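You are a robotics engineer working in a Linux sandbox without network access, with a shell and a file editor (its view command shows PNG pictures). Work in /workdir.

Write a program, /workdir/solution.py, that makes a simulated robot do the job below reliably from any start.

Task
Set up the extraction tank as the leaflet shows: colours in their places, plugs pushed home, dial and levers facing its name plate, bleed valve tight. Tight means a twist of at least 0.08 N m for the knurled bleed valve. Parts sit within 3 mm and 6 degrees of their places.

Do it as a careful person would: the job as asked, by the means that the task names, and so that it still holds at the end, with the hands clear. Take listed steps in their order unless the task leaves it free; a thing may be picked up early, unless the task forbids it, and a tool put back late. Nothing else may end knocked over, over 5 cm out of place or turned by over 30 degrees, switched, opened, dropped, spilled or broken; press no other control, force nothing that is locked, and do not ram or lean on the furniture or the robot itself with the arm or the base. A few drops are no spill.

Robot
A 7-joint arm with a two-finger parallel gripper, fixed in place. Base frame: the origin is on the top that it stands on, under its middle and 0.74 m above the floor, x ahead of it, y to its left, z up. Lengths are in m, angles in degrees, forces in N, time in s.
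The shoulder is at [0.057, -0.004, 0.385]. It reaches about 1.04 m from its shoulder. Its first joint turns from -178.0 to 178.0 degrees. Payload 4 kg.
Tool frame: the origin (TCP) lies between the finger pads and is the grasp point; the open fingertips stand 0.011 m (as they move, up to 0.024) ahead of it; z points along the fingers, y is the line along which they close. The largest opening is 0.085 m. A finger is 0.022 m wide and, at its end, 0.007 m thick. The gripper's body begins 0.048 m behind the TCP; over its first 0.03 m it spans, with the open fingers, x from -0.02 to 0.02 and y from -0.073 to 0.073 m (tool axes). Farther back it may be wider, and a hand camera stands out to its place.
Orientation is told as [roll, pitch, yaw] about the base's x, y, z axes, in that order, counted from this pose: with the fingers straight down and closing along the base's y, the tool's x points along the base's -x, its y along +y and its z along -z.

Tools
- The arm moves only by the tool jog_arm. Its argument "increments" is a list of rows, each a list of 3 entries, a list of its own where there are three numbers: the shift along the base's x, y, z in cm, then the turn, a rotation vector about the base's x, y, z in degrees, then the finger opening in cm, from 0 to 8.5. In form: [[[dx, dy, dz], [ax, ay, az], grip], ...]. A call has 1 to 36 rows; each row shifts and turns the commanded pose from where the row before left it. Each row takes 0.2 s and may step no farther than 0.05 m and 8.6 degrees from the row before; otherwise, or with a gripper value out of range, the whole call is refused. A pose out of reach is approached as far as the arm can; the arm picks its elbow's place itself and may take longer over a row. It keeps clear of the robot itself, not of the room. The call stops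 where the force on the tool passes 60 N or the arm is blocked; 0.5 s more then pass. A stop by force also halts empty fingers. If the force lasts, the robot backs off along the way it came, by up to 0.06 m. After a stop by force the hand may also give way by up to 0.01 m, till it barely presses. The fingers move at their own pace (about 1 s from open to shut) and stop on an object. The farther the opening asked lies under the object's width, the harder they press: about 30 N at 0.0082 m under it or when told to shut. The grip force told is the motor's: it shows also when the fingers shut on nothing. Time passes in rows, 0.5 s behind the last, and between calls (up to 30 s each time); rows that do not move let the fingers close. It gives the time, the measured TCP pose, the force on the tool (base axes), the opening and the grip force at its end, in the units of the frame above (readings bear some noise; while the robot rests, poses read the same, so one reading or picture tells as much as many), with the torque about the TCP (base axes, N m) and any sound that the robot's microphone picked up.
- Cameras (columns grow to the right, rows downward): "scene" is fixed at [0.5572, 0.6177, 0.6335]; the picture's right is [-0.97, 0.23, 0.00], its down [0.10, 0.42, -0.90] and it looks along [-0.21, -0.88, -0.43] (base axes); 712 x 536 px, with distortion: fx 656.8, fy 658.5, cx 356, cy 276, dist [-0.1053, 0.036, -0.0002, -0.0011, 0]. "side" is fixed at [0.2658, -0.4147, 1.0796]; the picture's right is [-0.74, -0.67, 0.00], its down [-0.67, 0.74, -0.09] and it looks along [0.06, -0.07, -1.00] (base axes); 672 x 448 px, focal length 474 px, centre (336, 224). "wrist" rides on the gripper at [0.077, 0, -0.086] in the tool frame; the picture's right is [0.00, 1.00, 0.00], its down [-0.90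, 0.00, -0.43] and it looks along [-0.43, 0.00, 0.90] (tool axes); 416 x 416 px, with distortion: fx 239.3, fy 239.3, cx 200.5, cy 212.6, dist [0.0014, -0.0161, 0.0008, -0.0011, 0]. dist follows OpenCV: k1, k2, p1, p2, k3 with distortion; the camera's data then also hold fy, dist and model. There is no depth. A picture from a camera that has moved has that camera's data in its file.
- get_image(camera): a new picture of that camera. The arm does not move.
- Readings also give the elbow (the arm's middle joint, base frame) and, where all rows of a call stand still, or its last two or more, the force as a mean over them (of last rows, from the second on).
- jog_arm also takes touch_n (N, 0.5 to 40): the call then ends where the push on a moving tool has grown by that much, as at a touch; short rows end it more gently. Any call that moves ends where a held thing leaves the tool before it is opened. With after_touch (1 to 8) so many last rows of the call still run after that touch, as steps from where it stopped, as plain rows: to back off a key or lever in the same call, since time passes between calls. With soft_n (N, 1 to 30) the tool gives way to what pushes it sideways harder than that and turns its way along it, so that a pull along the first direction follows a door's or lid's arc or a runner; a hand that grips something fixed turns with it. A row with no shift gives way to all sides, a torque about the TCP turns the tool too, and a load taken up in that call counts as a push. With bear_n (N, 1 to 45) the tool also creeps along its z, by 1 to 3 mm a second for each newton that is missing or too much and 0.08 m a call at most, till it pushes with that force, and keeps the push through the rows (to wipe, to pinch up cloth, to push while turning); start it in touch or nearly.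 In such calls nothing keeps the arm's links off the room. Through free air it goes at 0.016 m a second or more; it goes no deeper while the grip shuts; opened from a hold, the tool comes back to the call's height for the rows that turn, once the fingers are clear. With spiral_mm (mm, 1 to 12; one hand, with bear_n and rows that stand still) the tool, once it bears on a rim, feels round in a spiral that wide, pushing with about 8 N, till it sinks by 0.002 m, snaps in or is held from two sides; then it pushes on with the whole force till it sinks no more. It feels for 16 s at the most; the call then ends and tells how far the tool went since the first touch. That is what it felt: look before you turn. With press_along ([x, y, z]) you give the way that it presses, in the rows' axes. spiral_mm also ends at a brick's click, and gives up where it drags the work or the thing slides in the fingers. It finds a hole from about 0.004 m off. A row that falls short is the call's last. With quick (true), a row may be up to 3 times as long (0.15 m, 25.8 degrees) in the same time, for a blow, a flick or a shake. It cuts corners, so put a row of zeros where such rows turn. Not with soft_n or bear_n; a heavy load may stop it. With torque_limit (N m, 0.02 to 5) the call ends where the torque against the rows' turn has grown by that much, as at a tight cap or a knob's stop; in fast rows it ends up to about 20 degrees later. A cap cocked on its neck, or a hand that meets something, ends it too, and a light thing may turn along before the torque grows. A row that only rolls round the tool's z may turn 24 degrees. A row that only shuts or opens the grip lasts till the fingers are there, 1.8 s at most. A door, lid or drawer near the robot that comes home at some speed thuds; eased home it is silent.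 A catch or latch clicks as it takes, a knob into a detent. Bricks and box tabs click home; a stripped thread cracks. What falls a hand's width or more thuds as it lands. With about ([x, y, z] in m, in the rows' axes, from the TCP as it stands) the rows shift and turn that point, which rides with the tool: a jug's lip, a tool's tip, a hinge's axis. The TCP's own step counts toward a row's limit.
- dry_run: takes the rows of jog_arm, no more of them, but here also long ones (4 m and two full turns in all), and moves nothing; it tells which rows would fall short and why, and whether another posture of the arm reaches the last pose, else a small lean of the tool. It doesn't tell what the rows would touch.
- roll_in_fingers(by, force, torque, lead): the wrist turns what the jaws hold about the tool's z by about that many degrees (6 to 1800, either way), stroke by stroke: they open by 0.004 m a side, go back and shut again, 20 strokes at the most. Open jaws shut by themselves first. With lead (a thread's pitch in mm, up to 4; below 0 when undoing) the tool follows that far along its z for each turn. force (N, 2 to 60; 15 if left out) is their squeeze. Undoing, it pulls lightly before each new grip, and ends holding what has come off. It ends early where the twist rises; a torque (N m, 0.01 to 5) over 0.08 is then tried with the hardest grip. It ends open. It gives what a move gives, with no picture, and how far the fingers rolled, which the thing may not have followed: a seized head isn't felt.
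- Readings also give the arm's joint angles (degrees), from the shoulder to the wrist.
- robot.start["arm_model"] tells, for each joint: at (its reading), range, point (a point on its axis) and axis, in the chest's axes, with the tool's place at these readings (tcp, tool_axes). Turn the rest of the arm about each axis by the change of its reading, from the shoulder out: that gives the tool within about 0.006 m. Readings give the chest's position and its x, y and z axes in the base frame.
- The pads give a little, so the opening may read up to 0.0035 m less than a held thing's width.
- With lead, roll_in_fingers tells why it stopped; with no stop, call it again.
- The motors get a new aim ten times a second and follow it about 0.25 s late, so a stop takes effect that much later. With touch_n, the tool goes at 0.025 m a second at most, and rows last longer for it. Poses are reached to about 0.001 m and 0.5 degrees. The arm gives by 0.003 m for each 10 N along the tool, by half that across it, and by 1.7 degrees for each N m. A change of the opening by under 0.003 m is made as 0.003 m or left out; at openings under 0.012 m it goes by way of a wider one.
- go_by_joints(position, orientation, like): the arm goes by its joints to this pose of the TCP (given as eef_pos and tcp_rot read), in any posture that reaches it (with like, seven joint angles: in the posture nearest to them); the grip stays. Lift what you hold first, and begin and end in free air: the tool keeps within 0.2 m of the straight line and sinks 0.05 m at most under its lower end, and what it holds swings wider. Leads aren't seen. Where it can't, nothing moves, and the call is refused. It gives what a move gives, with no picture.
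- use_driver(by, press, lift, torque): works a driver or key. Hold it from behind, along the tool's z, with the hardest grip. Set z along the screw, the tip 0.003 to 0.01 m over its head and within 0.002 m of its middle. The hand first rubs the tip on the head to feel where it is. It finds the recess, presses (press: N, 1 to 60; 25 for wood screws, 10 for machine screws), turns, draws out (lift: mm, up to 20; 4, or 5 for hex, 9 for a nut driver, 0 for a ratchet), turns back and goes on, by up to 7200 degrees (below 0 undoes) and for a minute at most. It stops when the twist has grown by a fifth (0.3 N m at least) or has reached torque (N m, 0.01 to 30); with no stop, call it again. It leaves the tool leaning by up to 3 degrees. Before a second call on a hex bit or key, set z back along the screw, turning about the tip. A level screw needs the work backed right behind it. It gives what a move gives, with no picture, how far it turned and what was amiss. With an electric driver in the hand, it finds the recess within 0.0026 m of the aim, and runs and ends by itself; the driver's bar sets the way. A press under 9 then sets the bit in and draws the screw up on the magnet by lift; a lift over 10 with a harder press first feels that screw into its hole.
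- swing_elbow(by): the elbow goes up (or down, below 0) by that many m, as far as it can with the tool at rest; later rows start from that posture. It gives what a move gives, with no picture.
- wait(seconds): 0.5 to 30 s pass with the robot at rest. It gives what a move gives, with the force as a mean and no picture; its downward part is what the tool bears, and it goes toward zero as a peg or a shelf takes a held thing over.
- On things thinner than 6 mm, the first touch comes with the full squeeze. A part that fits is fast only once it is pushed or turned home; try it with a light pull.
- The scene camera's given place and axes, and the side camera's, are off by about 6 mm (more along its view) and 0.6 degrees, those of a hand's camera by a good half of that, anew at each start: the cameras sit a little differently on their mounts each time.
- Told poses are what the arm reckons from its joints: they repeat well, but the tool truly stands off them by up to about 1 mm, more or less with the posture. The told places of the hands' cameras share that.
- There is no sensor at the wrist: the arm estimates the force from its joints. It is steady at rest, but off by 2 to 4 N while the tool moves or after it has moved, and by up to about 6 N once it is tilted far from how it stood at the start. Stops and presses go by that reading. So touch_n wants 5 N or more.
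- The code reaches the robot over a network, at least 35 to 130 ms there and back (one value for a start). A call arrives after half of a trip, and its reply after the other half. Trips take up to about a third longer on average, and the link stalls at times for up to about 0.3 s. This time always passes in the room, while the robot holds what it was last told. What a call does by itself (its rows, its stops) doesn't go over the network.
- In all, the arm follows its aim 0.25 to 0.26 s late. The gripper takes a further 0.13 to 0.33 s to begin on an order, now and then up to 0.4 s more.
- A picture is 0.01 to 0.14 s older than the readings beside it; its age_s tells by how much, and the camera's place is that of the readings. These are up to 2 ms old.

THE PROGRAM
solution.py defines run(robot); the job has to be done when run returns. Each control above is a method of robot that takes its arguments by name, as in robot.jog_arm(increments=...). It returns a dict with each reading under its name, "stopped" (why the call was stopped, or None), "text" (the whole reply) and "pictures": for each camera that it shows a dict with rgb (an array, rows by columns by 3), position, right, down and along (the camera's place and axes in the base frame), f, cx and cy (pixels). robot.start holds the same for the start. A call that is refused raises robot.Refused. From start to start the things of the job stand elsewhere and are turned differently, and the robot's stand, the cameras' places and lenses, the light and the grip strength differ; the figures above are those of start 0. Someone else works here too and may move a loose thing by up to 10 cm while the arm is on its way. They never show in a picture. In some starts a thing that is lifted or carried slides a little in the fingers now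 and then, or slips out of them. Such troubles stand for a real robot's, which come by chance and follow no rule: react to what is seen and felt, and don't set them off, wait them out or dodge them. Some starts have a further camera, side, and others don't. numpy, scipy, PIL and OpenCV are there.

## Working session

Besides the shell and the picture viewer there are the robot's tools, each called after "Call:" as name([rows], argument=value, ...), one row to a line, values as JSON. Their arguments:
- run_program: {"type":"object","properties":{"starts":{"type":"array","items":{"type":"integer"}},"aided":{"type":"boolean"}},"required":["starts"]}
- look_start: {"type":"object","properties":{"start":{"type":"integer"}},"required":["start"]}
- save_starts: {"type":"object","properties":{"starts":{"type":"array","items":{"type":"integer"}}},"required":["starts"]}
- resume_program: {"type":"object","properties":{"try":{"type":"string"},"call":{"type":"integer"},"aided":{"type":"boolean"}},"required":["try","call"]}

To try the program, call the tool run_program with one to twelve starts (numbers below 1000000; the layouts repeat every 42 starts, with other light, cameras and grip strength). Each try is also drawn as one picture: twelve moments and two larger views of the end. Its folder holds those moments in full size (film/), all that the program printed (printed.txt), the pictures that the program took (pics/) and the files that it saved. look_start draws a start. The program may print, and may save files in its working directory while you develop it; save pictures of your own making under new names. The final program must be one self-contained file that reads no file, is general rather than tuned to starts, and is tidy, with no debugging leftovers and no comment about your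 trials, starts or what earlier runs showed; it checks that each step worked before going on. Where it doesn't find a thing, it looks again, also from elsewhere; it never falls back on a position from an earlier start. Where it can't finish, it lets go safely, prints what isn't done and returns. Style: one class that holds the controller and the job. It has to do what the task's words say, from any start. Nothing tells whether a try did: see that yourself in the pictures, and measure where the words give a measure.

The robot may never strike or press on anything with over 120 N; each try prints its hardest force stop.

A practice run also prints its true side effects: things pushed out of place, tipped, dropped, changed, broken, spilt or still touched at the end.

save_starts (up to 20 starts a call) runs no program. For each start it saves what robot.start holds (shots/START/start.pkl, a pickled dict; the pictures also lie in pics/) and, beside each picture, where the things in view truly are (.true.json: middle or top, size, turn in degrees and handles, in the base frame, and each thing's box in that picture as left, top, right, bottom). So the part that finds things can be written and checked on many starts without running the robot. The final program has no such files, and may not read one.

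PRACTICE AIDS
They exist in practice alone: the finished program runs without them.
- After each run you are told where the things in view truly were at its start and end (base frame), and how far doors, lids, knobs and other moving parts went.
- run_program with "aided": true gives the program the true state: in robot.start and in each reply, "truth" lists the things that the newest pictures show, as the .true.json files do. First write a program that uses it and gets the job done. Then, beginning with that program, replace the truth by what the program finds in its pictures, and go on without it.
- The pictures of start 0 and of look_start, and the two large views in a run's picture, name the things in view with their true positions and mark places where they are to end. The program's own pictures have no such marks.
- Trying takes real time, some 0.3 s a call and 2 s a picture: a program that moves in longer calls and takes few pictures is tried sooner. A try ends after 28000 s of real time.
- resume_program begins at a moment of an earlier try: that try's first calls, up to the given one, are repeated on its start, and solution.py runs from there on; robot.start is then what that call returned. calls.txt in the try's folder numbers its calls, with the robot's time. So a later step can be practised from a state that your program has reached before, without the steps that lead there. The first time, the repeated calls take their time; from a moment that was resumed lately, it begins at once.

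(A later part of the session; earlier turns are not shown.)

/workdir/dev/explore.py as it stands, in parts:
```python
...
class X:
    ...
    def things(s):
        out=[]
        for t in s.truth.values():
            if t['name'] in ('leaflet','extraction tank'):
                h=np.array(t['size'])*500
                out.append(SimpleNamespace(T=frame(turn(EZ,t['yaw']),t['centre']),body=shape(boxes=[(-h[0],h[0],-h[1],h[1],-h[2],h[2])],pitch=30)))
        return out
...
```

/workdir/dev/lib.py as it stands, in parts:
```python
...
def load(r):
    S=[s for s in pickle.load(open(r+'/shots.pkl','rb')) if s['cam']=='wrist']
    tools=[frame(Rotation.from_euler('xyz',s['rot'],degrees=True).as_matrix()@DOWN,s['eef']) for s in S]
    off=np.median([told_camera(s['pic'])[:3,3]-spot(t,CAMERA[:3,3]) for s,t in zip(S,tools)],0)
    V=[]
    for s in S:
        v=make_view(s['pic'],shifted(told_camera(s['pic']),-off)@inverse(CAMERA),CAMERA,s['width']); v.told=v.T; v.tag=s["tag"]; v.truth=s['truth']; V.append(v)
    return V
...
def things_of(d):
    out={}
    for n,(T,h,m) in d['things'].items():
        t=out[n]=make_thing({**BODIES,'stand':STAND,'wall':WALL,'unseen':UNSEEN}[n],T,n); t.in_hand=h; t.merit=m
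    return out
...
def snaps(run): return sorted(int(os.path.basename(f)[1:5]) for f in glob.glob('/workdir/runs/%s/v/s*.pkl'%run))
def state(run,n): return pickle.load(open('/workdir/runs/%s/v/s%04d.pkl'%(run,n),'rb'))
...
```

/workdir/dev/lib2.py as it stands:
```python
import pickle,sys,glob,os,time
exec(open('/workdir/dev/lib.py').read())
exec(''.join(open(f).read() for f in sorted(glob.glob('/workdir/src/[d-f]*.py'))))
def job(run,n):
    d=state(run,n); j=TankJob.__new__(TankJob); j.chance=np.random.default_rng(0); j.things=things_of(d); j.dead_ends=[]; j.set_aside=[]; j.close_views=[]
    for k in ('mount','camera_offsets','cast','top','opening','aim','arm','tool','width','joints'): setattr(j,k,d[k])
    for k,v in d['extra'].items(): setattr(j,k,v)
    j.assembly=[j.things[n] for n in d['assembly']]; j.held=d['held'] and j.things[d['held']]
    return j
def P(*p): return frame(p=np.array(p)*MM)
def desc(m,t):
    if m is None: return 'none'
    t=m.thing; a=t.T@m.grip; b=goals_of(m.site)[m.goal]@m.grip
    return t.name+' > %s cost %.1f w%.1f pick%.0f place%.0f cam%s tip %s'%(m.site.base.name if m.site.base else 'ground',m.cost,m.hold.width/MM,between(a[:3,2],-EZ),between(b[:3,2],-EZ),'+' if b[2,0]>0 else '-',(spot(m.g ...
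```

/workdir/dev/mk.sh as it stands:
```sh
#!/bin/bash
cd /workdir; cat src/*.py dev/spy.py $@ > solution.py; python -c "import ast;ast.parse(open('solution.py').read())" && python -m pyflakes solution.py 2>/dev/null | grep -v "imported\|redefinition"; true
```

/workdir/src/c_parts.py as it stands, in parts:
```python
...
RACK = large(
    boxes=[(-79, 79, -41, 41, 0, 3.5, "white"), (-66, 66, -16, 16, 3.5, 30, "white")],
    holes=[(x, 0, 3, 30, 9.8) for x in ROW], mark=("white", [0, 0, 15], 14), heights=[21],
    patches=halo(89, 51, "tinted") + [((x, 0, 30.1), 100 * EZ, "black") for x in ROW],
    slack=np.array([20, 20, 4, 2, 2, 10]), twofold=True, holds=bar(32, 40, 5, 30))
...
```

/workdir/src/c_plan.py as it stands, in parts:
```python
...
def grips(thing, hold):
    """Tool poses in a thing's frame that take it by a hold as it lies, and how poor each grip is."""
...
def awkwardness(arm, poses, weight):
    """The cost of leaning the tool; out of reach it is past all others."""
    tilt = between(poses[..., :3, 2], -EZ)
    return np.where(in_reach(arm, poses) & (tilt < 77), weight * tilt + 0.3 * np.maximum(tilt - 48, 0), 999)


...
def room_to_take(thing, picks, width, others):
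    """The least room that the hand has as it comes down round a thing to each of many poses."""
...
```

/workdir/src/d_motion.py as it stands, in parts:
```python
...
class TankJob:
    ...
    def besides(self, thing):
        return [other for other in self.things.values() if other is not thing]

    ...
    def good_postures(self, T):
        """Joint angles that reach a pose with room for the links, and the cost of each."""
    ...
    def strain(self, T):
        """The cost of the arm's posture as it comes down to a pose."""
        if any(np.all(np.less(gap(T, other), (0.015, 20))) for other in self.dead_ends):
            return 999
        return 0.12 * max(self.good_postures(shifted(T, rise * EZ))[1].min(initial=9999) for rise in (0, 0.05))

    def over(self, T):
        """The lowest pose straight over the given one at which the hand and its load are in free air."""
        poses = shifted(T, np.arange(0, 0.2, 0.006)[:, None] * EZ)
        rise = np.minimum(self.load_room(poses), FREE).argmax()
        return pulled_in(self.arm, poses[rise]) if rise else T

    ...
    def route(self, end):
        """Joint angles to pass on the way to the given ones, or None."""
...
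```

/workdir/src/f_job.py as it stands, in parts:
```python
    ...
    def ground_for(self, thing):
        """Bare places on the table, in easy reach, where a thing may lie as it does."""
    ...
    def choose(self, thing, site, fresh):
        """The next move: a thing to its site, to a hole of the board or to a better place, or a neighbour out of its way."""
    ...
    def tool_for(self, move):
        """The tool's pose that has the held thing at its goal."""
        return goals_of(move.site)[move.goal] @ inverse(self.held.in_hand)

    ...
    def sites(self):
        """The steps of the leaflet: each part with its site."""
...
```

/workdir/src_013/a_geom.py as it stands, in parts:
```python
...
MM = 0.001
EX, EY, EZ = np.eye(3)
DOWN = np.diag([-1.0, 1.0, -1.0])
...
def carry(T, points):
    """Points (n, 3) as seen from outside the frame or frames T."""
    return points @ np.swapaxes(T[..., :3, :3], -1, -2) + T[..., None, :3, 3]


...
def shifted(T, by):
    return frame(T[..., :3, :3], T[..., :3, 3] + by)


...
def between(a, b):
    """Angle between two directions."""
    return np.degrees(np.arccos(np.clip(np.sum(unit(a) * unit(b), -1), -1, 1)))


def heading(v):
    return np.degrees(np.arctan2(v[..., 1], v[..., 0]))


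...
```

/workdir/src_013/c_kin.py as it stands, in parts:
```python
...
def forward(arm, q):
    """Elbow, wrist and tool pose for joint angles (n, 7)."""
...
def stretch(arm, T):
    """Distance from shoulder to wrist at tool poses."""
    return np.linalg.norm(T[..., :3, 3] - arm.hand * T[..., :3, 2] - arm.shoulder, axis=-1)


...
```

```bash
cd /workdir; cat > dev/cut.sh <<'EOF'
#!/bin/bash
# cut.sh RUN PATTERN [after] [nth] : lines from the nth match on
awk -v p="$2" -v n=${3:-30} -v k=${4:-1} '$0~p{c++; if(c==k)s=1} s&&n>0{print; n--}' runs/$1/log.txt | sed 's/ M \[[^]]*\]//; s/mF: \[[^]]*\]//; s/jog_//; s/  */ /g; s/ cpu.*//' | grep -v "s \[0. 0. 0.\] p.*w85" | cut -c1-${5:-140}
EOF
chmod +x dev/cut.sh; dev/cut.sh 014_start1 "choose red tube" 32; echo; dev/cut.sh 014_start13 "choose yellow tube" 28 | tail -17; echo; dev/cut.sh 014_start5 "choose blue tube" 28 | tail -17;  echo; dev/cut.sh 014_start9 "choose red tube" 28 | tail -17
```

```text
 choose red tube -> rack cost 2.9 w18.0 pick1 place0 cam+ tip [-0. -0. 31.5]
 search 89 red tube 3 False 
 confirm 89 red tube 3 True 0.84 err [-0.2 -0. 1. ] tilt 1/0 yaw -9.2/17.0
 90 265s [0. 0. 0.] p [261.7 382.6 105.5] F [0. 1.1 3.5] w25.9 g0 
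 91 266s [ 1.3 -0.3 -33.7] p [262.9 382.5 71.5] F [-0.4 -0.6 2.8] w25.9 g0 
 92 268s [ 0.3 -0. -15. ] touch=10 p [262.9 382.4 56.5] F [-2. -1.3 4.3] w25.9 g0 
 93 269s [0. 0. 0.] p [263.5 382.9 56.6] F [-1.8 -1.7 4.3] w18.0 g27 
 94 271s [-0.2 0. 12. ] p [262.8 382.7 68.9] F [-0.2 1.1 3.2] w18.0 g27 
 95 272s [-0.5 0. 23. ] p [263.1 382.3 92.1] F [-1.8 0.5 2.2] w18.0 g26 
 load 96 0.55 slid [-0.1 -0. 0. ] [0. 0. 0.] err [-0.7 -0. 1.3] tilt 1/0 yaw -9.3/17.0
 take True
 100 278s [ 0. 0. -6.] p [615.6 400.3 116.1] F [-0.3 -1.6 3.3] w18.0 g26 
 load 101 0.54 slid [-0.1 0. 0. ] [0. 0. 0.] err [-0.4 0.6 1.5] tilt 0/1 yaw 3.7/30.0
 touch_up rack [-0.9 0.4] sup 0.69 err [-0.7 0.5 0. ] tilt 0/0 yaw -116.0/-116.0
SNAP 101 lower
 goal [614.6 400.9 68.6]
 102 280s [-0.8 0.3 -4. ] p [614.2 401.2 111.3] F [-0.7 -0.3 3.9] w18.0 g26 
 103 285s [ 0. 0. -45.] touch=8 p [615.5 401.1 70.8] F [-2. -3.5 10.5] w18.0 g26 
 104 285s [0. 0. 1.6] p [615.5 401. 70.9] F [-0.9 -2.8 8.7] w18.0 g26 
 105 287s [0. 0. 0.] p [615.3 400.9 70.7] F [ 0. -1.7 2.5] w24.5 g0 
 106 288s [ 0. 0. 10.] p [614.3 400.6 77.3] F [0.6 1.6 2.5] w24.5 g0 
 107 289s [ 0. 0. 40.] p [614.2 400.3 116.7] F [-0.3 0.2 2.9] w24.5 g0 
 put True
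SNAP 108 locate red tube
 search 112 red tube 2 True 0.95 err [-0.2 -0.2 1.7] tilt 2/0 yaw -1.5/31.0
 confirm 112 red tube 2 True 0.95 err [-0.2 -0.2 1.7] tilt 2/0 yaw -1.5/31.0
 confirm 112 rack 2 True 0.83 err [-0.5 0.6 0. ] tilt 0/0 yaw -116.1/-116.0
 choose red tube -> rack cost 3.0 w18.0 pick2 place0 cam- tip [ 0. -0. 31.5]
 search 114 red tube 3 False 
 confirm 114 red tube 3 True 0.96 err [-0.1 -0.2 1.2] tilt 2/0 yaw -1.4/31.0
 115 312s [0. 0. 0.] p [615.7 403.3 121.2] F [-1.2 2.4 2.4] w26.4 g0 

 take True
 133 288s [ 0. 0. 12.] p [416. -35.3 109.7] F [-1.9 1.5 0.9] w17.9 g22 
 137 295s [ 0. 0. -6.] p [ 746.1 -137.8 115.9] F [-0.8 1. 2.3] w17.9 g22 
 load 138 0.46 slid [-0.1 0. 0.1] [-0. -0.1 -0. ] err [-0.3 0.4 1. ] tilt 0/1 yaw 11.0/138.0
 touch_up rack [ 0.3 -0. ] sup 0.38 err [0.8 0.6 0. ] tilt 0/0 yaw 55.8/-124.0
SNAP 138 lower
 goal [ 746.8 -138.3 69.1]
 139 296s [ 0.4 -0. -3.9] p [ 746.8 -138.4 112.2] F [0. 2.1 0.3] w17.9 g22 
 140 301s [ 0. 0. -45.] touch=8 p [ 747.4 -138.4 71.2] F [-0.7 2. 3.4] w17.9 g22 stop 23: TOUCH
 141 302s [0. 0. 0.] p [ 747.4 -138.4 71.2] F [-0.4 1.9 3.2] w17.9 g22 
 142 303s [0. 0. 0.] p [ 747.4 -138.4 71.2] F [-0.4 2. 2.8] w25.0 g0 
 143 304s [ 0. 0. 10.] p [ 746.8 -137.9 80.9] F [-2.2 1.8 1.5] w25.0 g0 
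 144 306s [ 0. 0. 40.] p [ 747.1 -138. 120.9] F [-1. 2.7 3.9] w25.0 g0 
 put True
SNAP 145 locate yellow tube
 search 150 yellow tube 2 False 
 confirm 150 yellow tube 2 True 0.94 err [-0.2 0. 1. ] tilt 1/0 yaw 11.0/138.0

 take True
 189 514s [ 0. 0. -6.] p [ 769.2 -122.1 115.8] F [0.8 0.5 1.3] w18.1 g25 
 load 190 0.70 slid [ 0.1 0. -0. ] [ 0. 0.1 -0. ] err [-0.3 -0.1 -1.3] tilt 0/1 yaw 14.7/54.0
 touch_up rack [-0. -0.6] sup 0.50 err [ 0.8 -0.9 0. ] tilt 0/0 yaw 44.6/-136.0
SNAP 190 lower
 goal [ 769.1 -122.7 69.1]
 191 515s [-0. -0.5 -4. ] p [ 768.6 -122.7 112.1] F [0.9 0.2 0.2] w18.1 g25 
 192 520s [ 0. 0. -45.] touch=8 p [ 769.3 -122.5 69.3] F [-0.7 0.9 4.6] w18.1 g25 
 193 521s [0. 0. 0.1] p [ 769.3 -122.5 69.3] F [-0.7 0.9 4.5] w18.1 g25 
 194 523s [0. 0. 0.] p [ 769.3 -122.5 69.4] F [0.7 0.6 0.3] w24.8 g0 
 195 524s [ 0. 0. 10.] p [ 768.7 -122.7 75.7] F [ 0.6 0.3 -0.1] w24.8 g0 
 196 525s [ 0. 0. 40.] p [ 769. -123. 117.3] F [ 0.4 0.6 -0.3] w24.8 g0 
 put True
SNAP 197 locate blue tube
 search 201 blue tube 2 True 0.85 err [-3.6 -1.4 -1.9] tilt 10/0 yaw -13.1/54.0
 confirm 201 blue tube 2 True 0.85 err [-3.6 -1.4 -1.9] tilt 10/0 yaw -13.1/54.0
 confirm 201 rack 2 True 0.78 err [ 0.2 -0.3 0. ] tilt 0/0 yaw 44.5/-136.0

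 103 285s [ 0. 0. 30.] p [262.6 405.5 122.3] F [-1. -0.2 -1.8] w18.0 g25 
 106 291s [ 0. 0. -6.] p [608.8 405.7 115.4] F [-0.7 1.3 -0.2] w18.0 g25 
 load 107 0.57 slid [-0.1 0. -0.1] [ 0. -0.1 -0. ] err [ 0.3 -0.3 0.7] tilt 0/0 yaw -7.5/15.0
 touch_up rack [ 0.7 -0.8] sup 0.52 err [ 0.9 -0.1 -0. ] tilt 0/0 yaw -112.8/67.0
SNAP 107 lower
 goal [609.6 405.3 68.6]
 108 292s [ 0.7 -0.9 -4.1] p [610. 405.4 111.6] F [-0.9 0.9 0. ] w18.0 g25 
 109 297s [ 0. 0. -45.] touch=8 p [610. 405.1 70.8] F [-0.1 -0.4 1.7] w18.0 g26 stop 23: TOUCH
 110 298s [0. 0. 0.] p [610.1 405.1 70.8] F [-0.1 -0.5 1.6] w18.0 g25 
 111 299s [0. 0. 0.] p [609.9 405. 70.6] F [-0.7 0.4 0. ] w24.7 g0 
 112 300s [ 0. 0. 10.] p [610.4 405.1 80.7] F [ 0.1 -0.4 -2.8] w24.7 g0 
 113 302s [ 0. 0. 40.] p [610. 405.5 120.6] F [0.5 0.3 0.2] w24.7 g0 
 114 303s [0. 0. 0.] p [609.1 405.6 120.6] F [0.2 1. 1.2] w84.7 g0 
 put True
SNAP 114 locate red tube
 search 119 red tube 2 False 
 confirm 119 red tube 2 True 0.88 err [-0.5 0.5 2.1] tilt 1/0 yaw -4.6/15.0
```

```bash
cd /workdir; export OMP_NUM_THREADS=1; dev/cut.sh 014_start34 "choose rack" 60 | grep -v "^SNAP\|REFUSED" | head -48; grep -n "go_by" runs/014_start34/calls.txt | sed -n 14,24p; ls runs/014_start34/v | tr '\n' ' ' | cut -c1-400
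```

```text
 choose rack -30 -> ground cost 53.7 w32.0 pick30 place30 cam- tip [ 1.3 -0.7 23.4]
 confirm 31 rack 3 True 1.21 err [ 1.2 0.8 -1. ] tilt 0/0 yaw 44.1/44.0
 32 105s [0. 0. 0.] p [ 809.4 -357.2 98.2] F [ 0.9 -0.2 0.6] w60.5 g0 
 33 106s [ -0.2 0. -35. ] p [ 809.1 -358. 63.5] F [0.2 0.5 0.2] w60.5 g0 
 34 108s [ 0. 0. -15.] touch=10 p [ 809.3 -357.4 48.2] F [-0.3 2.1 0.1] w60.5 g0 
 35 110s [0. 0. 0.] p [ 810.1 -357.8 51.3] F [-0.4 1.9 3.8] w32.0 g35 
 36 111s [-0. -0. 12.] p [ 809.2 -357.8 61. ] F [ 0.3 0.8 -1.3] w32.0 g35 
 37 112s [-0. -0. 23.] p [ 808.6 -357.6 84.5] F [ 0.5 1.7 -1. ] w32.0 g36 
 load 38 0.32 slid [ 0.1 0.2 -0.2] [-0. -0.1 -0.2] err [ 2.3 1.6 -0.5] tilt 0/0 yaw 14.4/15.0
 take True
 TRAVEL FAILED
 put False
 choose rack -30 -> ground cost 11.4 w32.0 pick30 place30 cam- tip [ 2.8 -0.2 25.9]
 TRAVEL FAILED
 put False
 choose rack -30 -> ground cost 12.3 w32.0 pick30 place30 cam- tip [ 2.8 -0.2 25.9]
 TRAVEL FAILED
 put False
 choose rack -30 -> ground cost 13.4 w32.0 pick30 place30 cam- tip [ 2.8 -0.2 25.9]
 44 130s [ 0.6 -0.2 -6. ] p [646.3 -85.8 66.6] F [ 0.2 0.3 -1.3] w32.0 g35 
 load 45 0.37 slid [-0. 0.1 -0.1] [ 0. 0. -0.1] err [-1.8 1.6 -0.9] tilt 0/0 yaw 134.5/135.0
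 goal [646.6 -86.2 46.7]
 46 132s [ 0.1 0.1 -4.1] p [646.7 -86.1 64.1] F [ 0.3 1.7 -1.4] w32.0 g36 
 47 134s [ 0. 0. -18.] touch=8 p [646.3 -86.4 45.9] F [-1.1 1.9 0. ] w32.0 g35 
 48 135s [0. 0. 0.] p [647. -86.5 45.2] F [-1. 0.9 0.4] w39.1 g0 
 49 136s [ 0. 0. 10.] p [646.6 -86.3 55.2] F [-0.7 0. -1.5] w39.1 g0 
 50 138s [ 0. 0. 40.] p [647. -86. 95.] F [0.1 0.4 0.3] w39.1 g0 
 put True
 confirm 55 rack 2 True 1.13 err [ 0.4 0.7 -0.9] tilt 0/0 yaw 135.0/135.0
 choose rack -> tank cost 11.0 w32.0 pick0 place0 cam- tip [ 4. 0. 23.5]
 confirm 57 rack 3 True 1.15 err [ 0.4 0.6 -0.7] tilt 0/0 yaw 134.9/135.0
 58 156s [0. 0. 0.] p [637.9 -77.5 96.7] F [ 0.5 1.4 -1.1] w40.7 g0 
 59 157s [ -0. -0.1 -34.8] p [638. -78. 61.7] F [-1.1 1. 0.3] w40.7 g0 
 60 159s [ -0. 0. -15.] touch=10 p [637.8 -77.9 46.7] F [-0.2 1.2 1.2] w40.7 g0 
 61 161s [0. 0. 0.] p [637.6 -77.8 46.5] F [-0.6 1.5 1.3] w32.0 g39 
 62 162s [ 0. -0. 12.] p [637.3 -77.5 59.4] F [ 0.5 0.3 -1.6] w32.0 g39 
 63 163s [ 0. -0.1 23. ] p [637.8 -77.7 82.1] F [ 0.1 -0.1 -2. ] w32.0 g39 
 load 64 0.66 slid [ 0. 0.1 -0.2] [0. 0.1 0.2] err [ 0.5 0.4 -0.1] tilt 0/0 yaw 134.9/135.0
 take True
 67 172s [ 0. 0. -6.] p [ 508. -196.7 138.5] F [ 0.8 1.5 -1.7] w32.0 g39 
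 load 68 0.70 slid [0. 0.1 0. ] [ 0. -0.1 0.1] err [ 0.4 0.9 -1. ] tilt 0/0 yaw -149.1/-149.0
 touch_up tank [-0.3 0.3] sup 0.32 err [0.4 0.8 0. ] tilt 0/0 yaw 30.6/30.0
 goal [ 507.8 -196. 57. ]
 69 173s [-0.4 0.3 -4. ] p [ 507.6 -196.4 134.8] F [ 0. 1.3 -1.5] w32.0 g40 
28:28 95.2 s go_by_joints
30:30 103.2 s go_by_joints
39:39 114.9 s go_by_joints
40:40 117.0 s go_by_joints
41:41 118.8 s go_by_joints
42:42 121.1 s go_by_joints
43:43 128.7 s go_by_joints
52:52 142.1 s go_by_joints
54:54 146.3 s go_by_joints
56:56 154.2 s go_by_joints
65:65 165.7 s go_by_joints
0003.pkl 0005.pkl 0007.pkl 0009.pkl 0011.pkl 0013.pkl 0015.pkl 0017.pkl 0019.pkl 0021.pkl 0023.pkl 0025.pkl 0027.pkl 0029.pkl 0031.pkl 0038.pkl 0045.pkl 0053.pkl 0055.pkl 0057.pkl 0064.pkl 0068.pkl 0078.pkl 0080.pkl 0083.pkl 0085.pkl 0087.pkl 0094.pkl 0100.pkl 0109.pkl 0111.pkl 0114.pkl 0116.pkl 0118.pkl 0125.pkl 0130.pkl 0139.pkl 0141.pkl 0144.pkl 0146.pkl 0148.pkl 0155.pkl 0161.pkl 0170.pkl 0172
```

```bash
cd /workdir; export OMP_NUM_THREADS=1; cat >> dev/lib2.py <<'EOF'
def job_at(run,n):
    d=pickle.load(open('/workdir/runs/%s/v/%04d.pkl'%(run,n),'rb'))['state']; last=state(run,snaps(run)[-1])
    j=job(run,snaps(run)[-1]); j.things=things_of(d)
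    for k in ('opening','aim','tool','width','joints'): setattr(j,k,d[k])
    j.assembly=[j.things[n] for n in d['assembly']]; j.held=d['held'] and j.things[d['held']]
    return j
EOF
cat > dev/t13.py <<'EOF'
exec(open('/workdir/dev/lib2.py').read())
np.set_printoptions(precision=2,suppress=True)
run='014_start34'; j=job(run,snaps(run)[0]); S=j.sites(); t=j.things['rack']
j0=job_at(run,31); j0.things['rack'].T=j0.things['rack'].T; m=j0.choose(j0.things['rack'],j0.sites()['rack'],True); print(desc(m,t))
j=job_at(run,38); j.held.hold=m.hold
T=shifted(j.tool_for(m),0.02*EZ); print(j.joints,j.tool[:3,3],T[:3,3]); end=j.over(T)
ends,costs=j.good_postures(end)
for e in ends[np.argsort(costs + 0.15 * np.abs(ends - j.joints).max(1))[:4]]:
    st=j.route(e); print('end',e); 
    for q in st or []: print('   ',q,forward(j.arm,q[None])[2][0,:3,3])
print(j.arm.range)
EOF
python dev/t13.py; grep -n "REFUSED" -B2 runs/014_start34/log.txt | head -30 | cut -c1-100; sed -n 38,45p runs/014_start34/calls.txt
```

```text
rack > ground cost 53.7 w32.0 pick30 place30 cam- tip [ 1.3 -0.7 23.4]
[ -33.8   82.1   -0.6   24.9  -26.7   55.  -119.9] [ 0.81 -0.36  0.08] [ 0.57 -0.31  0.07]
end [-18.37  69.35  -0.    55.77  27.96  72.    49.73]
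    [ -33.69   75.93   -0.     24.41  -25.51   61.04 -123.24] [ 0.81 -0.36  0.16]
    [-26.03  69.19  -0.    39.93   0.78  69.72 -35.03] [ 0.68 -0.31  0.12]
    [-18.37  62.45  -0.    55.45  27.08  78.4   53.17] [ 0.57 -0.31  0.16]
    [-18.37  69.35  -0.    55.77  27.96  72.    49.73] [ 0.57 -0.31  0.08]
end [-13.3   69.88  12.78  55.77  15.73  69.61  56.01]
    [ -33.69   75.93   -0.     24.41  -25.51   61.04 -123.24] [ 0.81 -0.36  0.16]
    [-23.81  69.38   5.61  39.93  -4.01  68.71 -32.52] [ 0.69 -0.31  0.12]
    [-13.93  62.84  11.22  55.45  17.5   76.39  58.2 ] [ 0.57 -0.31  0.16]
    [-13.3   69.88  12.78  55.77  15.73  69.61  56.01] [ 0.57 -0.31  0.08]
end [-23.43  69.88 -12.78  55.77  39.67  75.56  44.19]
    [ -33.69   75.93   -0.     24.41  -25.51   61.04 -123.24] [ 0.81 -0.36  0.16]
    [-28.25  69.38  -5.61  39.93   5.43  71.12 -37.32] [ 0.68 -0.31  0.12]
    [-22.81  62.84 -11.22  55.45  36.37  81.19  48.59] [ 0.57 -0.31  0.16]
    [-23.43  69.88 -12.78  55.77  39.67  75.56  44.19] [ 0.57 -0.31  0.08]
end [-8.14 71.62 26.41 55.77  2.11 68.54 63.34]
    [ -33.69   75.93   -0.     24.41  -25.51   61.04 -123.24] [ 0.81 -0.36  0.16]
    [-20.69  70.37  13.88  39.93 -11.37  68.01 -28.48] [ 0.69 -0.31  0.11]
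    [-7.69 64.82 27.76 55.45  2.77 74.99 66.28] [ 0.57 -0.31  0.16]
    [-8.14 71.62 26.41 55.77  2.11 68.54 63.34] [ 0.57 -0.31  0.08]
[[-175.  175.]
 [-126.  126.]
 [-175.  175.]
 [   2.  145.]
 [-175.  175.]
 [-117.  117.]
 [-175.  175.]]
32-  load 38 0.32 slid [ 0.1  0.2 -0.2] [-0.  -0.1 -0.2] err [ 2.3  1.6 -0.5] tilt 0/0 yaw 14.4/15.0
33- take True
34:REFUSED go_by_joints it found no way there; nothing moved
35:REFUSED go_by_joints it found no way there; nothing moved
36:REFUSED go_by_joints it found no way there; nothing moved
37:REFUSED go_by_joints it found no way there; nothing moved
--
39- put False
40- choose rack  -30 -> ground cost 11.4 w32.0 pick30 place30 cam- tip [ 2.8 -0.2 25.9]
41:REFUSED go_by_joints it found no way there; nothing moved
42:REFUSED go_by_joints it found no way there; nothing moved
43:REFUSED go_by_joints it found no way there; nothing moved
44:REFUSED go_by_joints it found no way there; nothing moved
--
46- put False
47- choose rack  -30 -> ground cost 12.3 w32.0 pick30 place30 cam- tip [ 2.8 -0.2 25.9]
48:REFUSED go_by_joints it found no way there; nothing moved
49:REFUSED go_by_joints it found no way there; nothing moved
50:REFUSED go_by_joints it found no way there; nothing moved
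51:REFUSED go_by_joints it found no way there; nothing moved
--
219-  search 208 tank 2 False  
220-  search 212 tank 2 False  
221:REFUSED go_by_joints it found no way there; nothing moved
222:REFUSED go_by_joints it found no way there; nothing moved
223:REFUSED go_by_joints it found no way there; nothing moved
224:REFUSED go_by_joints it found no way there; nothing moved
225-  TRAVEL FAILED
226:REFUSED go_by_joints it found no way there; nothing moved
227:REFUSED go_by_joints it found no way there; nothing moved
38 112.3 s get_image
39 114.9 s go_by_joints
40 117.0 s go_by_joints
41 118.8 s go_by_joints
42 121.1 s go_by_joints
43 128.7 s go_by_joints
44 129.5 s jog_arm
45 129.7 s get_image
```

```bash
cd /workdir; cat > dev/x1.py <<'EOF'
def run(robot):
    arm=pickle.load(open('/workdir/runs/014_start34/v/s0026.pkl','rb'))['arm'] if os.path.exists('/workdir/runs/014_start34/v/s0026.pkl') else pickle.load(open(sorted(__import__('glob').glob('/workdir/runs/014_start34/v/s*.pkl'))[0],'rb'))['arm']
    q0=np.array(robot.start['joint angles']); print(q0,robot.start['eef_pos'])
    def go(q):
        T=forward(arm,q[None])[2][0]
        try:
            r=robot.go_by_joints(position=list(T[:3,3]),orientation=list(Rotation.from_matrix(T[:3,:3]@DOWN).as_euler('xyz',degrees=True)),like=list(q))
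            return 'ok %s %s'%(np.array(r['joint angles'])-q,r['stopped'] or '')
        except robot.Refused as e: return 'REF'
    for d in ([0,0,0,0,0,0,170],[0,0,0,0,0,0,90],[0,0,0,0,0,0,45],[7.7,-6.7,0,15.5,26.3,8.7,88],[7.7,-6.7,0,15.5,26.3,8.7,0],[7.7,-6.7,0,15.5,0,8.7,88],[7.7,-6.7,0,15.5,26.3,8.7,40],[15,-13.5,0,31,52,17,176]):
        r=go(q0+d); print(d,r)
        if r!='REF': print(' back',go(q0))
EOF
dev/mk.sh dev/x1.py
```

```text
(no output)
```

Call:
resume_program(try="014_start34", call=39)

```text
start 34: the program ran to its end; ended at 145 s after 12 calls; force stops 0; side effects: ex rack is still touched; picture: runs/015_start34/film.png
truly, at the start (base frame, m): extraction tank middle [0.511, -0.195, 0.036], turned 30.0 degrees; white tube rack middle [0.818, -0.356, 0.021], turned 44.0 degrees; teal tank lid middle [0.698, -0.47, 0.021], turned 128.0 degrees; red collection tube middle [0.348, -0.106, 0.031], turned 135.0 degrees; yellow collection tube middle [0.237, -0.091, 0.025], turned 94.0 degrees; blue collection tube middle [0.383, -0.141, 0.031], turned 135.0 degrees; vacuum gauge middle [0.296, -0.146, 0.011], turned 153.0 degrees; knurled bleed valve middle [0.44, 0.042, 0.024], turned 135.0 degrees; white stopcock middle [0.457, -0.068, 0.029], turned -45.0 degrees; red sorbent cartridge middle [0.412, 0.105, 0.01], turned 99.0 degrees; white stopcock middle [0.52, 0.038, 0.006], turned 23.0 degrees; yellow sorbent cartridge middle [0.423, -0.101, 0.047], turned 135.0 degrees; white stopcock middle [0.333, -0.18, 0.006], turned -178.0 degrees; blue sorbent cartridge middle [0.245, 0.056, 0.01], turned 133.0 degrees; leaflet middle [0.364, -0.406, 0.133], turned 135.0 degrees
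truly, at the end (base frame, m): extraction tank middle [0.511, -0.195, 0.036], turned 30.0 degrees; white tube rack middle [0.814, -0.356, 0.13], turned 15.0 degrees; teal tank lid middle [0.698, -0.47, 0.021], turned 128.0 degrees; red collection tube middle [0.348, -0.106, 0.031], turned 135.0 degrees; yellow collection tube middle [0.237, -0.091, 0.025], turned 94.0 degrees; blue collection tube middle [0.383, -0.141, 0.031], turned 135.0 degrees; vacuum gauge middle [0.296, -0.146, 0.011], turned 153.0 degrees; knurled bleed valve middle [0.44, 0.042, 0.024], turned 135.0 degrees; white stopcock middle [0.457, -0.068, 0.029], turned -45.0 degrees; red sorbent cartridge middle [0.412, 0.105, 0.01], turned 99.0 degrees; white stopcock middle [0.52, 0.038, 0.006], turned 23.0 degrees; yellow sorbent cartridge middle [0.423, -0.101, 0.047], turned 135.0 degrees; white stopcock middle [0.333, -0.18, 0.006], turned -178.0 degrees; blue sorbent cartridge middle [0.245, 0.056, 0.01], turned 133.0 degrees; lid board middle [0.724, -0.389, 0.003], turned 129.0 degrees; manifold y valve middle [0.882, -0.714, 0.045], turned -45.0 degrees
[ -33.7   75.7    0.3   25.5  -26.1   60.3 -122.7] [0.8075, -0.3576, 0.1608]
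[0, 0, 0, 0, 0, 0, 170] REF
[0, 0, 0, 0, 0, 0, 90] REF
[0, 0, 0, 0, 0, 0, 45] ok [-0.3  0.  -1.3  0.1  1.2 -0.2 -0.3] 
 back ok [ 0.2  0.3  1.1 -0.9 -0.9  0.8 -0.2] 
[7.7, -6.7, 0, 15.5, 26.3, 8.7, 88] REF
[7.7, -6.7, 0, 15.5, 26.3, 8.7, 0] ok [ 0.8 -0.3  2.2  0.5 -2.  -0.4  0.6] 
 back ok [-0.2  0.3 -0.6 -0.8  0.6  0.5 -0.3] 
[7.7, -6.7, 0, 15.5, 0, 8.7, 88] ok [-0.1  0.  -0.5 -0.2  0.8  0.1 -0.5] 
 back ok [ 0.1 -0.1  0.7  0.2 -0.7 -0.1  0.2] 
[7.7, -6.7, 0, 15.5, 26.3, 8.7, 40] ok [ 0.6 -0.1  2.6  0.1 -2.7  0.   1.1] 
 back ok [-0.2  0.  -0.6  0.1  0.4 -0.1  0.1] 
[15, -13.5, 0, 31, 52, 17, 176] REF
```

```bash
cd /workdir; export OMP_NUM_THREADS=1; cat > dev/t13.py <<'EOF'
exec(open('/workdir/dev/lib2.py').read())
np.set_printoptions(precision=1,suppress=True)
j=job_at('014_start34',38); q0=np.array([ -33.7,75.7,0.3,25.5,-26.1,60.3,-122.7])
for d,r in (([0,0,0,0,0,0,170],'REF'),([0,0,0,0,0,0,90],'REF'),([0,0,0,0,0,0,45],'ok'),([7.7,-6.7,0,15.5,26.3,8.7,88],'REF'),([7.7,-6.7,0,15.5,26.3,8.7,0],'ok'),([7.7,-6.7,0,15.5,0,8.7,88],'ok'),([7.7,-6.7,0,15.5,26.3,8.7,40],'ok'),([15,-13.5,0,31,52,17,176],'REF')):
    T=forward(j.arm,np.linspace(q0,q0+d,7))[2]; H=T@j.held.in_hand
    print(r,'tilt',between(H[:,:3,2],EZ),'low',carry(H,RACK.corners)[...,2].min(1)/MM,'tool',between(T[:,:3,2],-EZ))
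EOF
python dev/t13.py
```

```text
REF tilt [ 0.3 14.  27.5 39.6 49.6 56.7 60.2] low [113.9 101.8  85.6  69.8  58.3  53.9  57.6] tool [30.3 30.3 30.3 30.3 30.3 30.3 30.3]
REF tilt [ 0.3  7.3 14.8 22.  29.  35.5 41.5] low [113.9 108.5 100.9  92.4  83.6  75.   67.4] tool [30.3 30.3 30.3 30.3 30.3 30.3 30.3]
ok tilt [ 0.3  3.6  7.3 11.1 14.8 18.4 22. ] low [113.9 111.8 108.5 104.9 100.9  96.7  92.4] tool [30.3 30.3 30.3 30.3 30.3 30.3 30.3]
REF tilt [ 0.3  8.7 16.4 22.8 27.4 30.3 31.2] low [113.9  89.   66.8  49.4  37.7  32.4  33.2] tool [30.3 25.3 20.3 15.3 10.3  5.3  1.1]
ok tilt [ 0.3  4.8  9.9 14.9 19.9 25.  30. ] low [113.9  94.3  76.4  61.3  49.   39.8  33.7] tool [30.3 25.3 20.3 15.3 10.3  5.3  1.1]
ok tilt [ 0.3  5.   9.7 13.9 17.6 21.  24.2] low [113.9 104.   94.4  86.   78.9  73.1  68.5] tool [30.3 28.7 27.2 26.  25.1 24.5 24.2]
ok tilt [ 0.3  6.  11.8 17.3 22.3 26.8 30.7] low [113.9  92.1  72.5  56.4  44.3  36.5  33.2] tool [30.3 25.3 20.3 15.3 10.3  5.3  1.1]
REF tilt [ 0.3 16.4 27.4 31.3 27.4 16.6  1. ] low [113.9  67.3  38.4  33.5  38.3  66.  111.9] tool [30.3 20.5 10.6  1.3  9.4 19.3 29.2]
```

```bash
cd /workdir; export OMP_NUM_THREADS=1; cat > dev/t13.py <<'EOF'
exec(open('/workdir/dev/lib2.py').read())
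np.set_printoptions(precision=1,suppress=True)
for run,name in (('014_start1','lid'),('014_start17','rack')):
    j=job(run,snaps(run)[-1]); t=j.things[name]; print(name,t.T[:3,3]/MM,heading(t.T[:3,0]),heading(t.T[:3,3]-j.arm.shoulder),j.arm.hand,j.arm.upper,j.arm.fore)
    for hold in t.body.holds:
        p,c=grips(t,hold); W=t.T@p; a=awkwardness(j.arm,W,.05); ok=a<999
        r=room_to_take(t,W[ok],hold.span,j.besides(t)) if ok.any() else np.array([-1])
        good=W[ok][r>0.0004] if ok.any() else []
        print(hold.skew,len(p),ok.sum(),'min stretch %.3f'%stretch(j.arm,W).min(),'room %.1f'%(r.max()/MM),len(good),'strain',min([j.strain(g) for g in good[:60]],default=None),'cost',(c+a)[ok][r>0.0004].min() if len(good) else None)
    g=j.ground_for(t); print(len(g.frames),np.sort(g.costs)[:5])
EOF
python dev/t13.py
```

```text
lid [888.8 222.1   6.6] 82.16914214048474 14.99212402367708 0.30950025999999997 0.42080969 0.31438753999999997
0 1728 0 min stretch 0.804 room -1000.0 0 strain None cost None
-40 184 48 min stretch 0.646 room -0.1 0 strain None cost None
-30 196 48 min stretch 0.680 room -0.1 0 strain None cost None
-20 188 18 min stretch 0.722 room -0.7 0 strain None cost None
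-10 196 0 min stretch 0.766 room -1000.0 0 strain None cost None
10 196 0 min stretch 0.842 room -1000.0 0 strain None cost None
20 188 0 min stretch 0.859 room -1000.0 0 strain None cost None
30 196 0 min stretch 0.854 room -1000.0 0 strain None cost None
40 184 0 min stretch 0.827 room -1000.0 0 strain None cost None
64 [0.  0.2 4.5 4.9 5.3]
rack [ 928.2 -295.8    5.2] 98.62814891143078 -18.817794949394717 0.30950107 0.42074474 0.31447435
0 4580 0 min stretch 0.837 room -1000.0 0 strain None cost None
-40 568 0 min stretch 0.897 room -1000.0 0 strain None cost None
-30 588 0 min stretch 0.915 room -1000.0 0 strain None cost None
-20 588 0 min stretch 0.909 room -1000.0 0 strain None cost None
-10 576 0 min stretch 0.882 room -1000.0 0 strain None cost None
10 576 0 min stretch 0.798 room -1000.0 0 strain None cost None
20 588 0 min stretch 0.755 room -1000.0 0 strain None cost None
30 588 40 min stretch 0.717 room -1.5 0 strain None cost None
40 568 88 min stretch 0.686 room -0.6 0 strain None cost None
80 [0.  0.  0.  0.  0.1]
```

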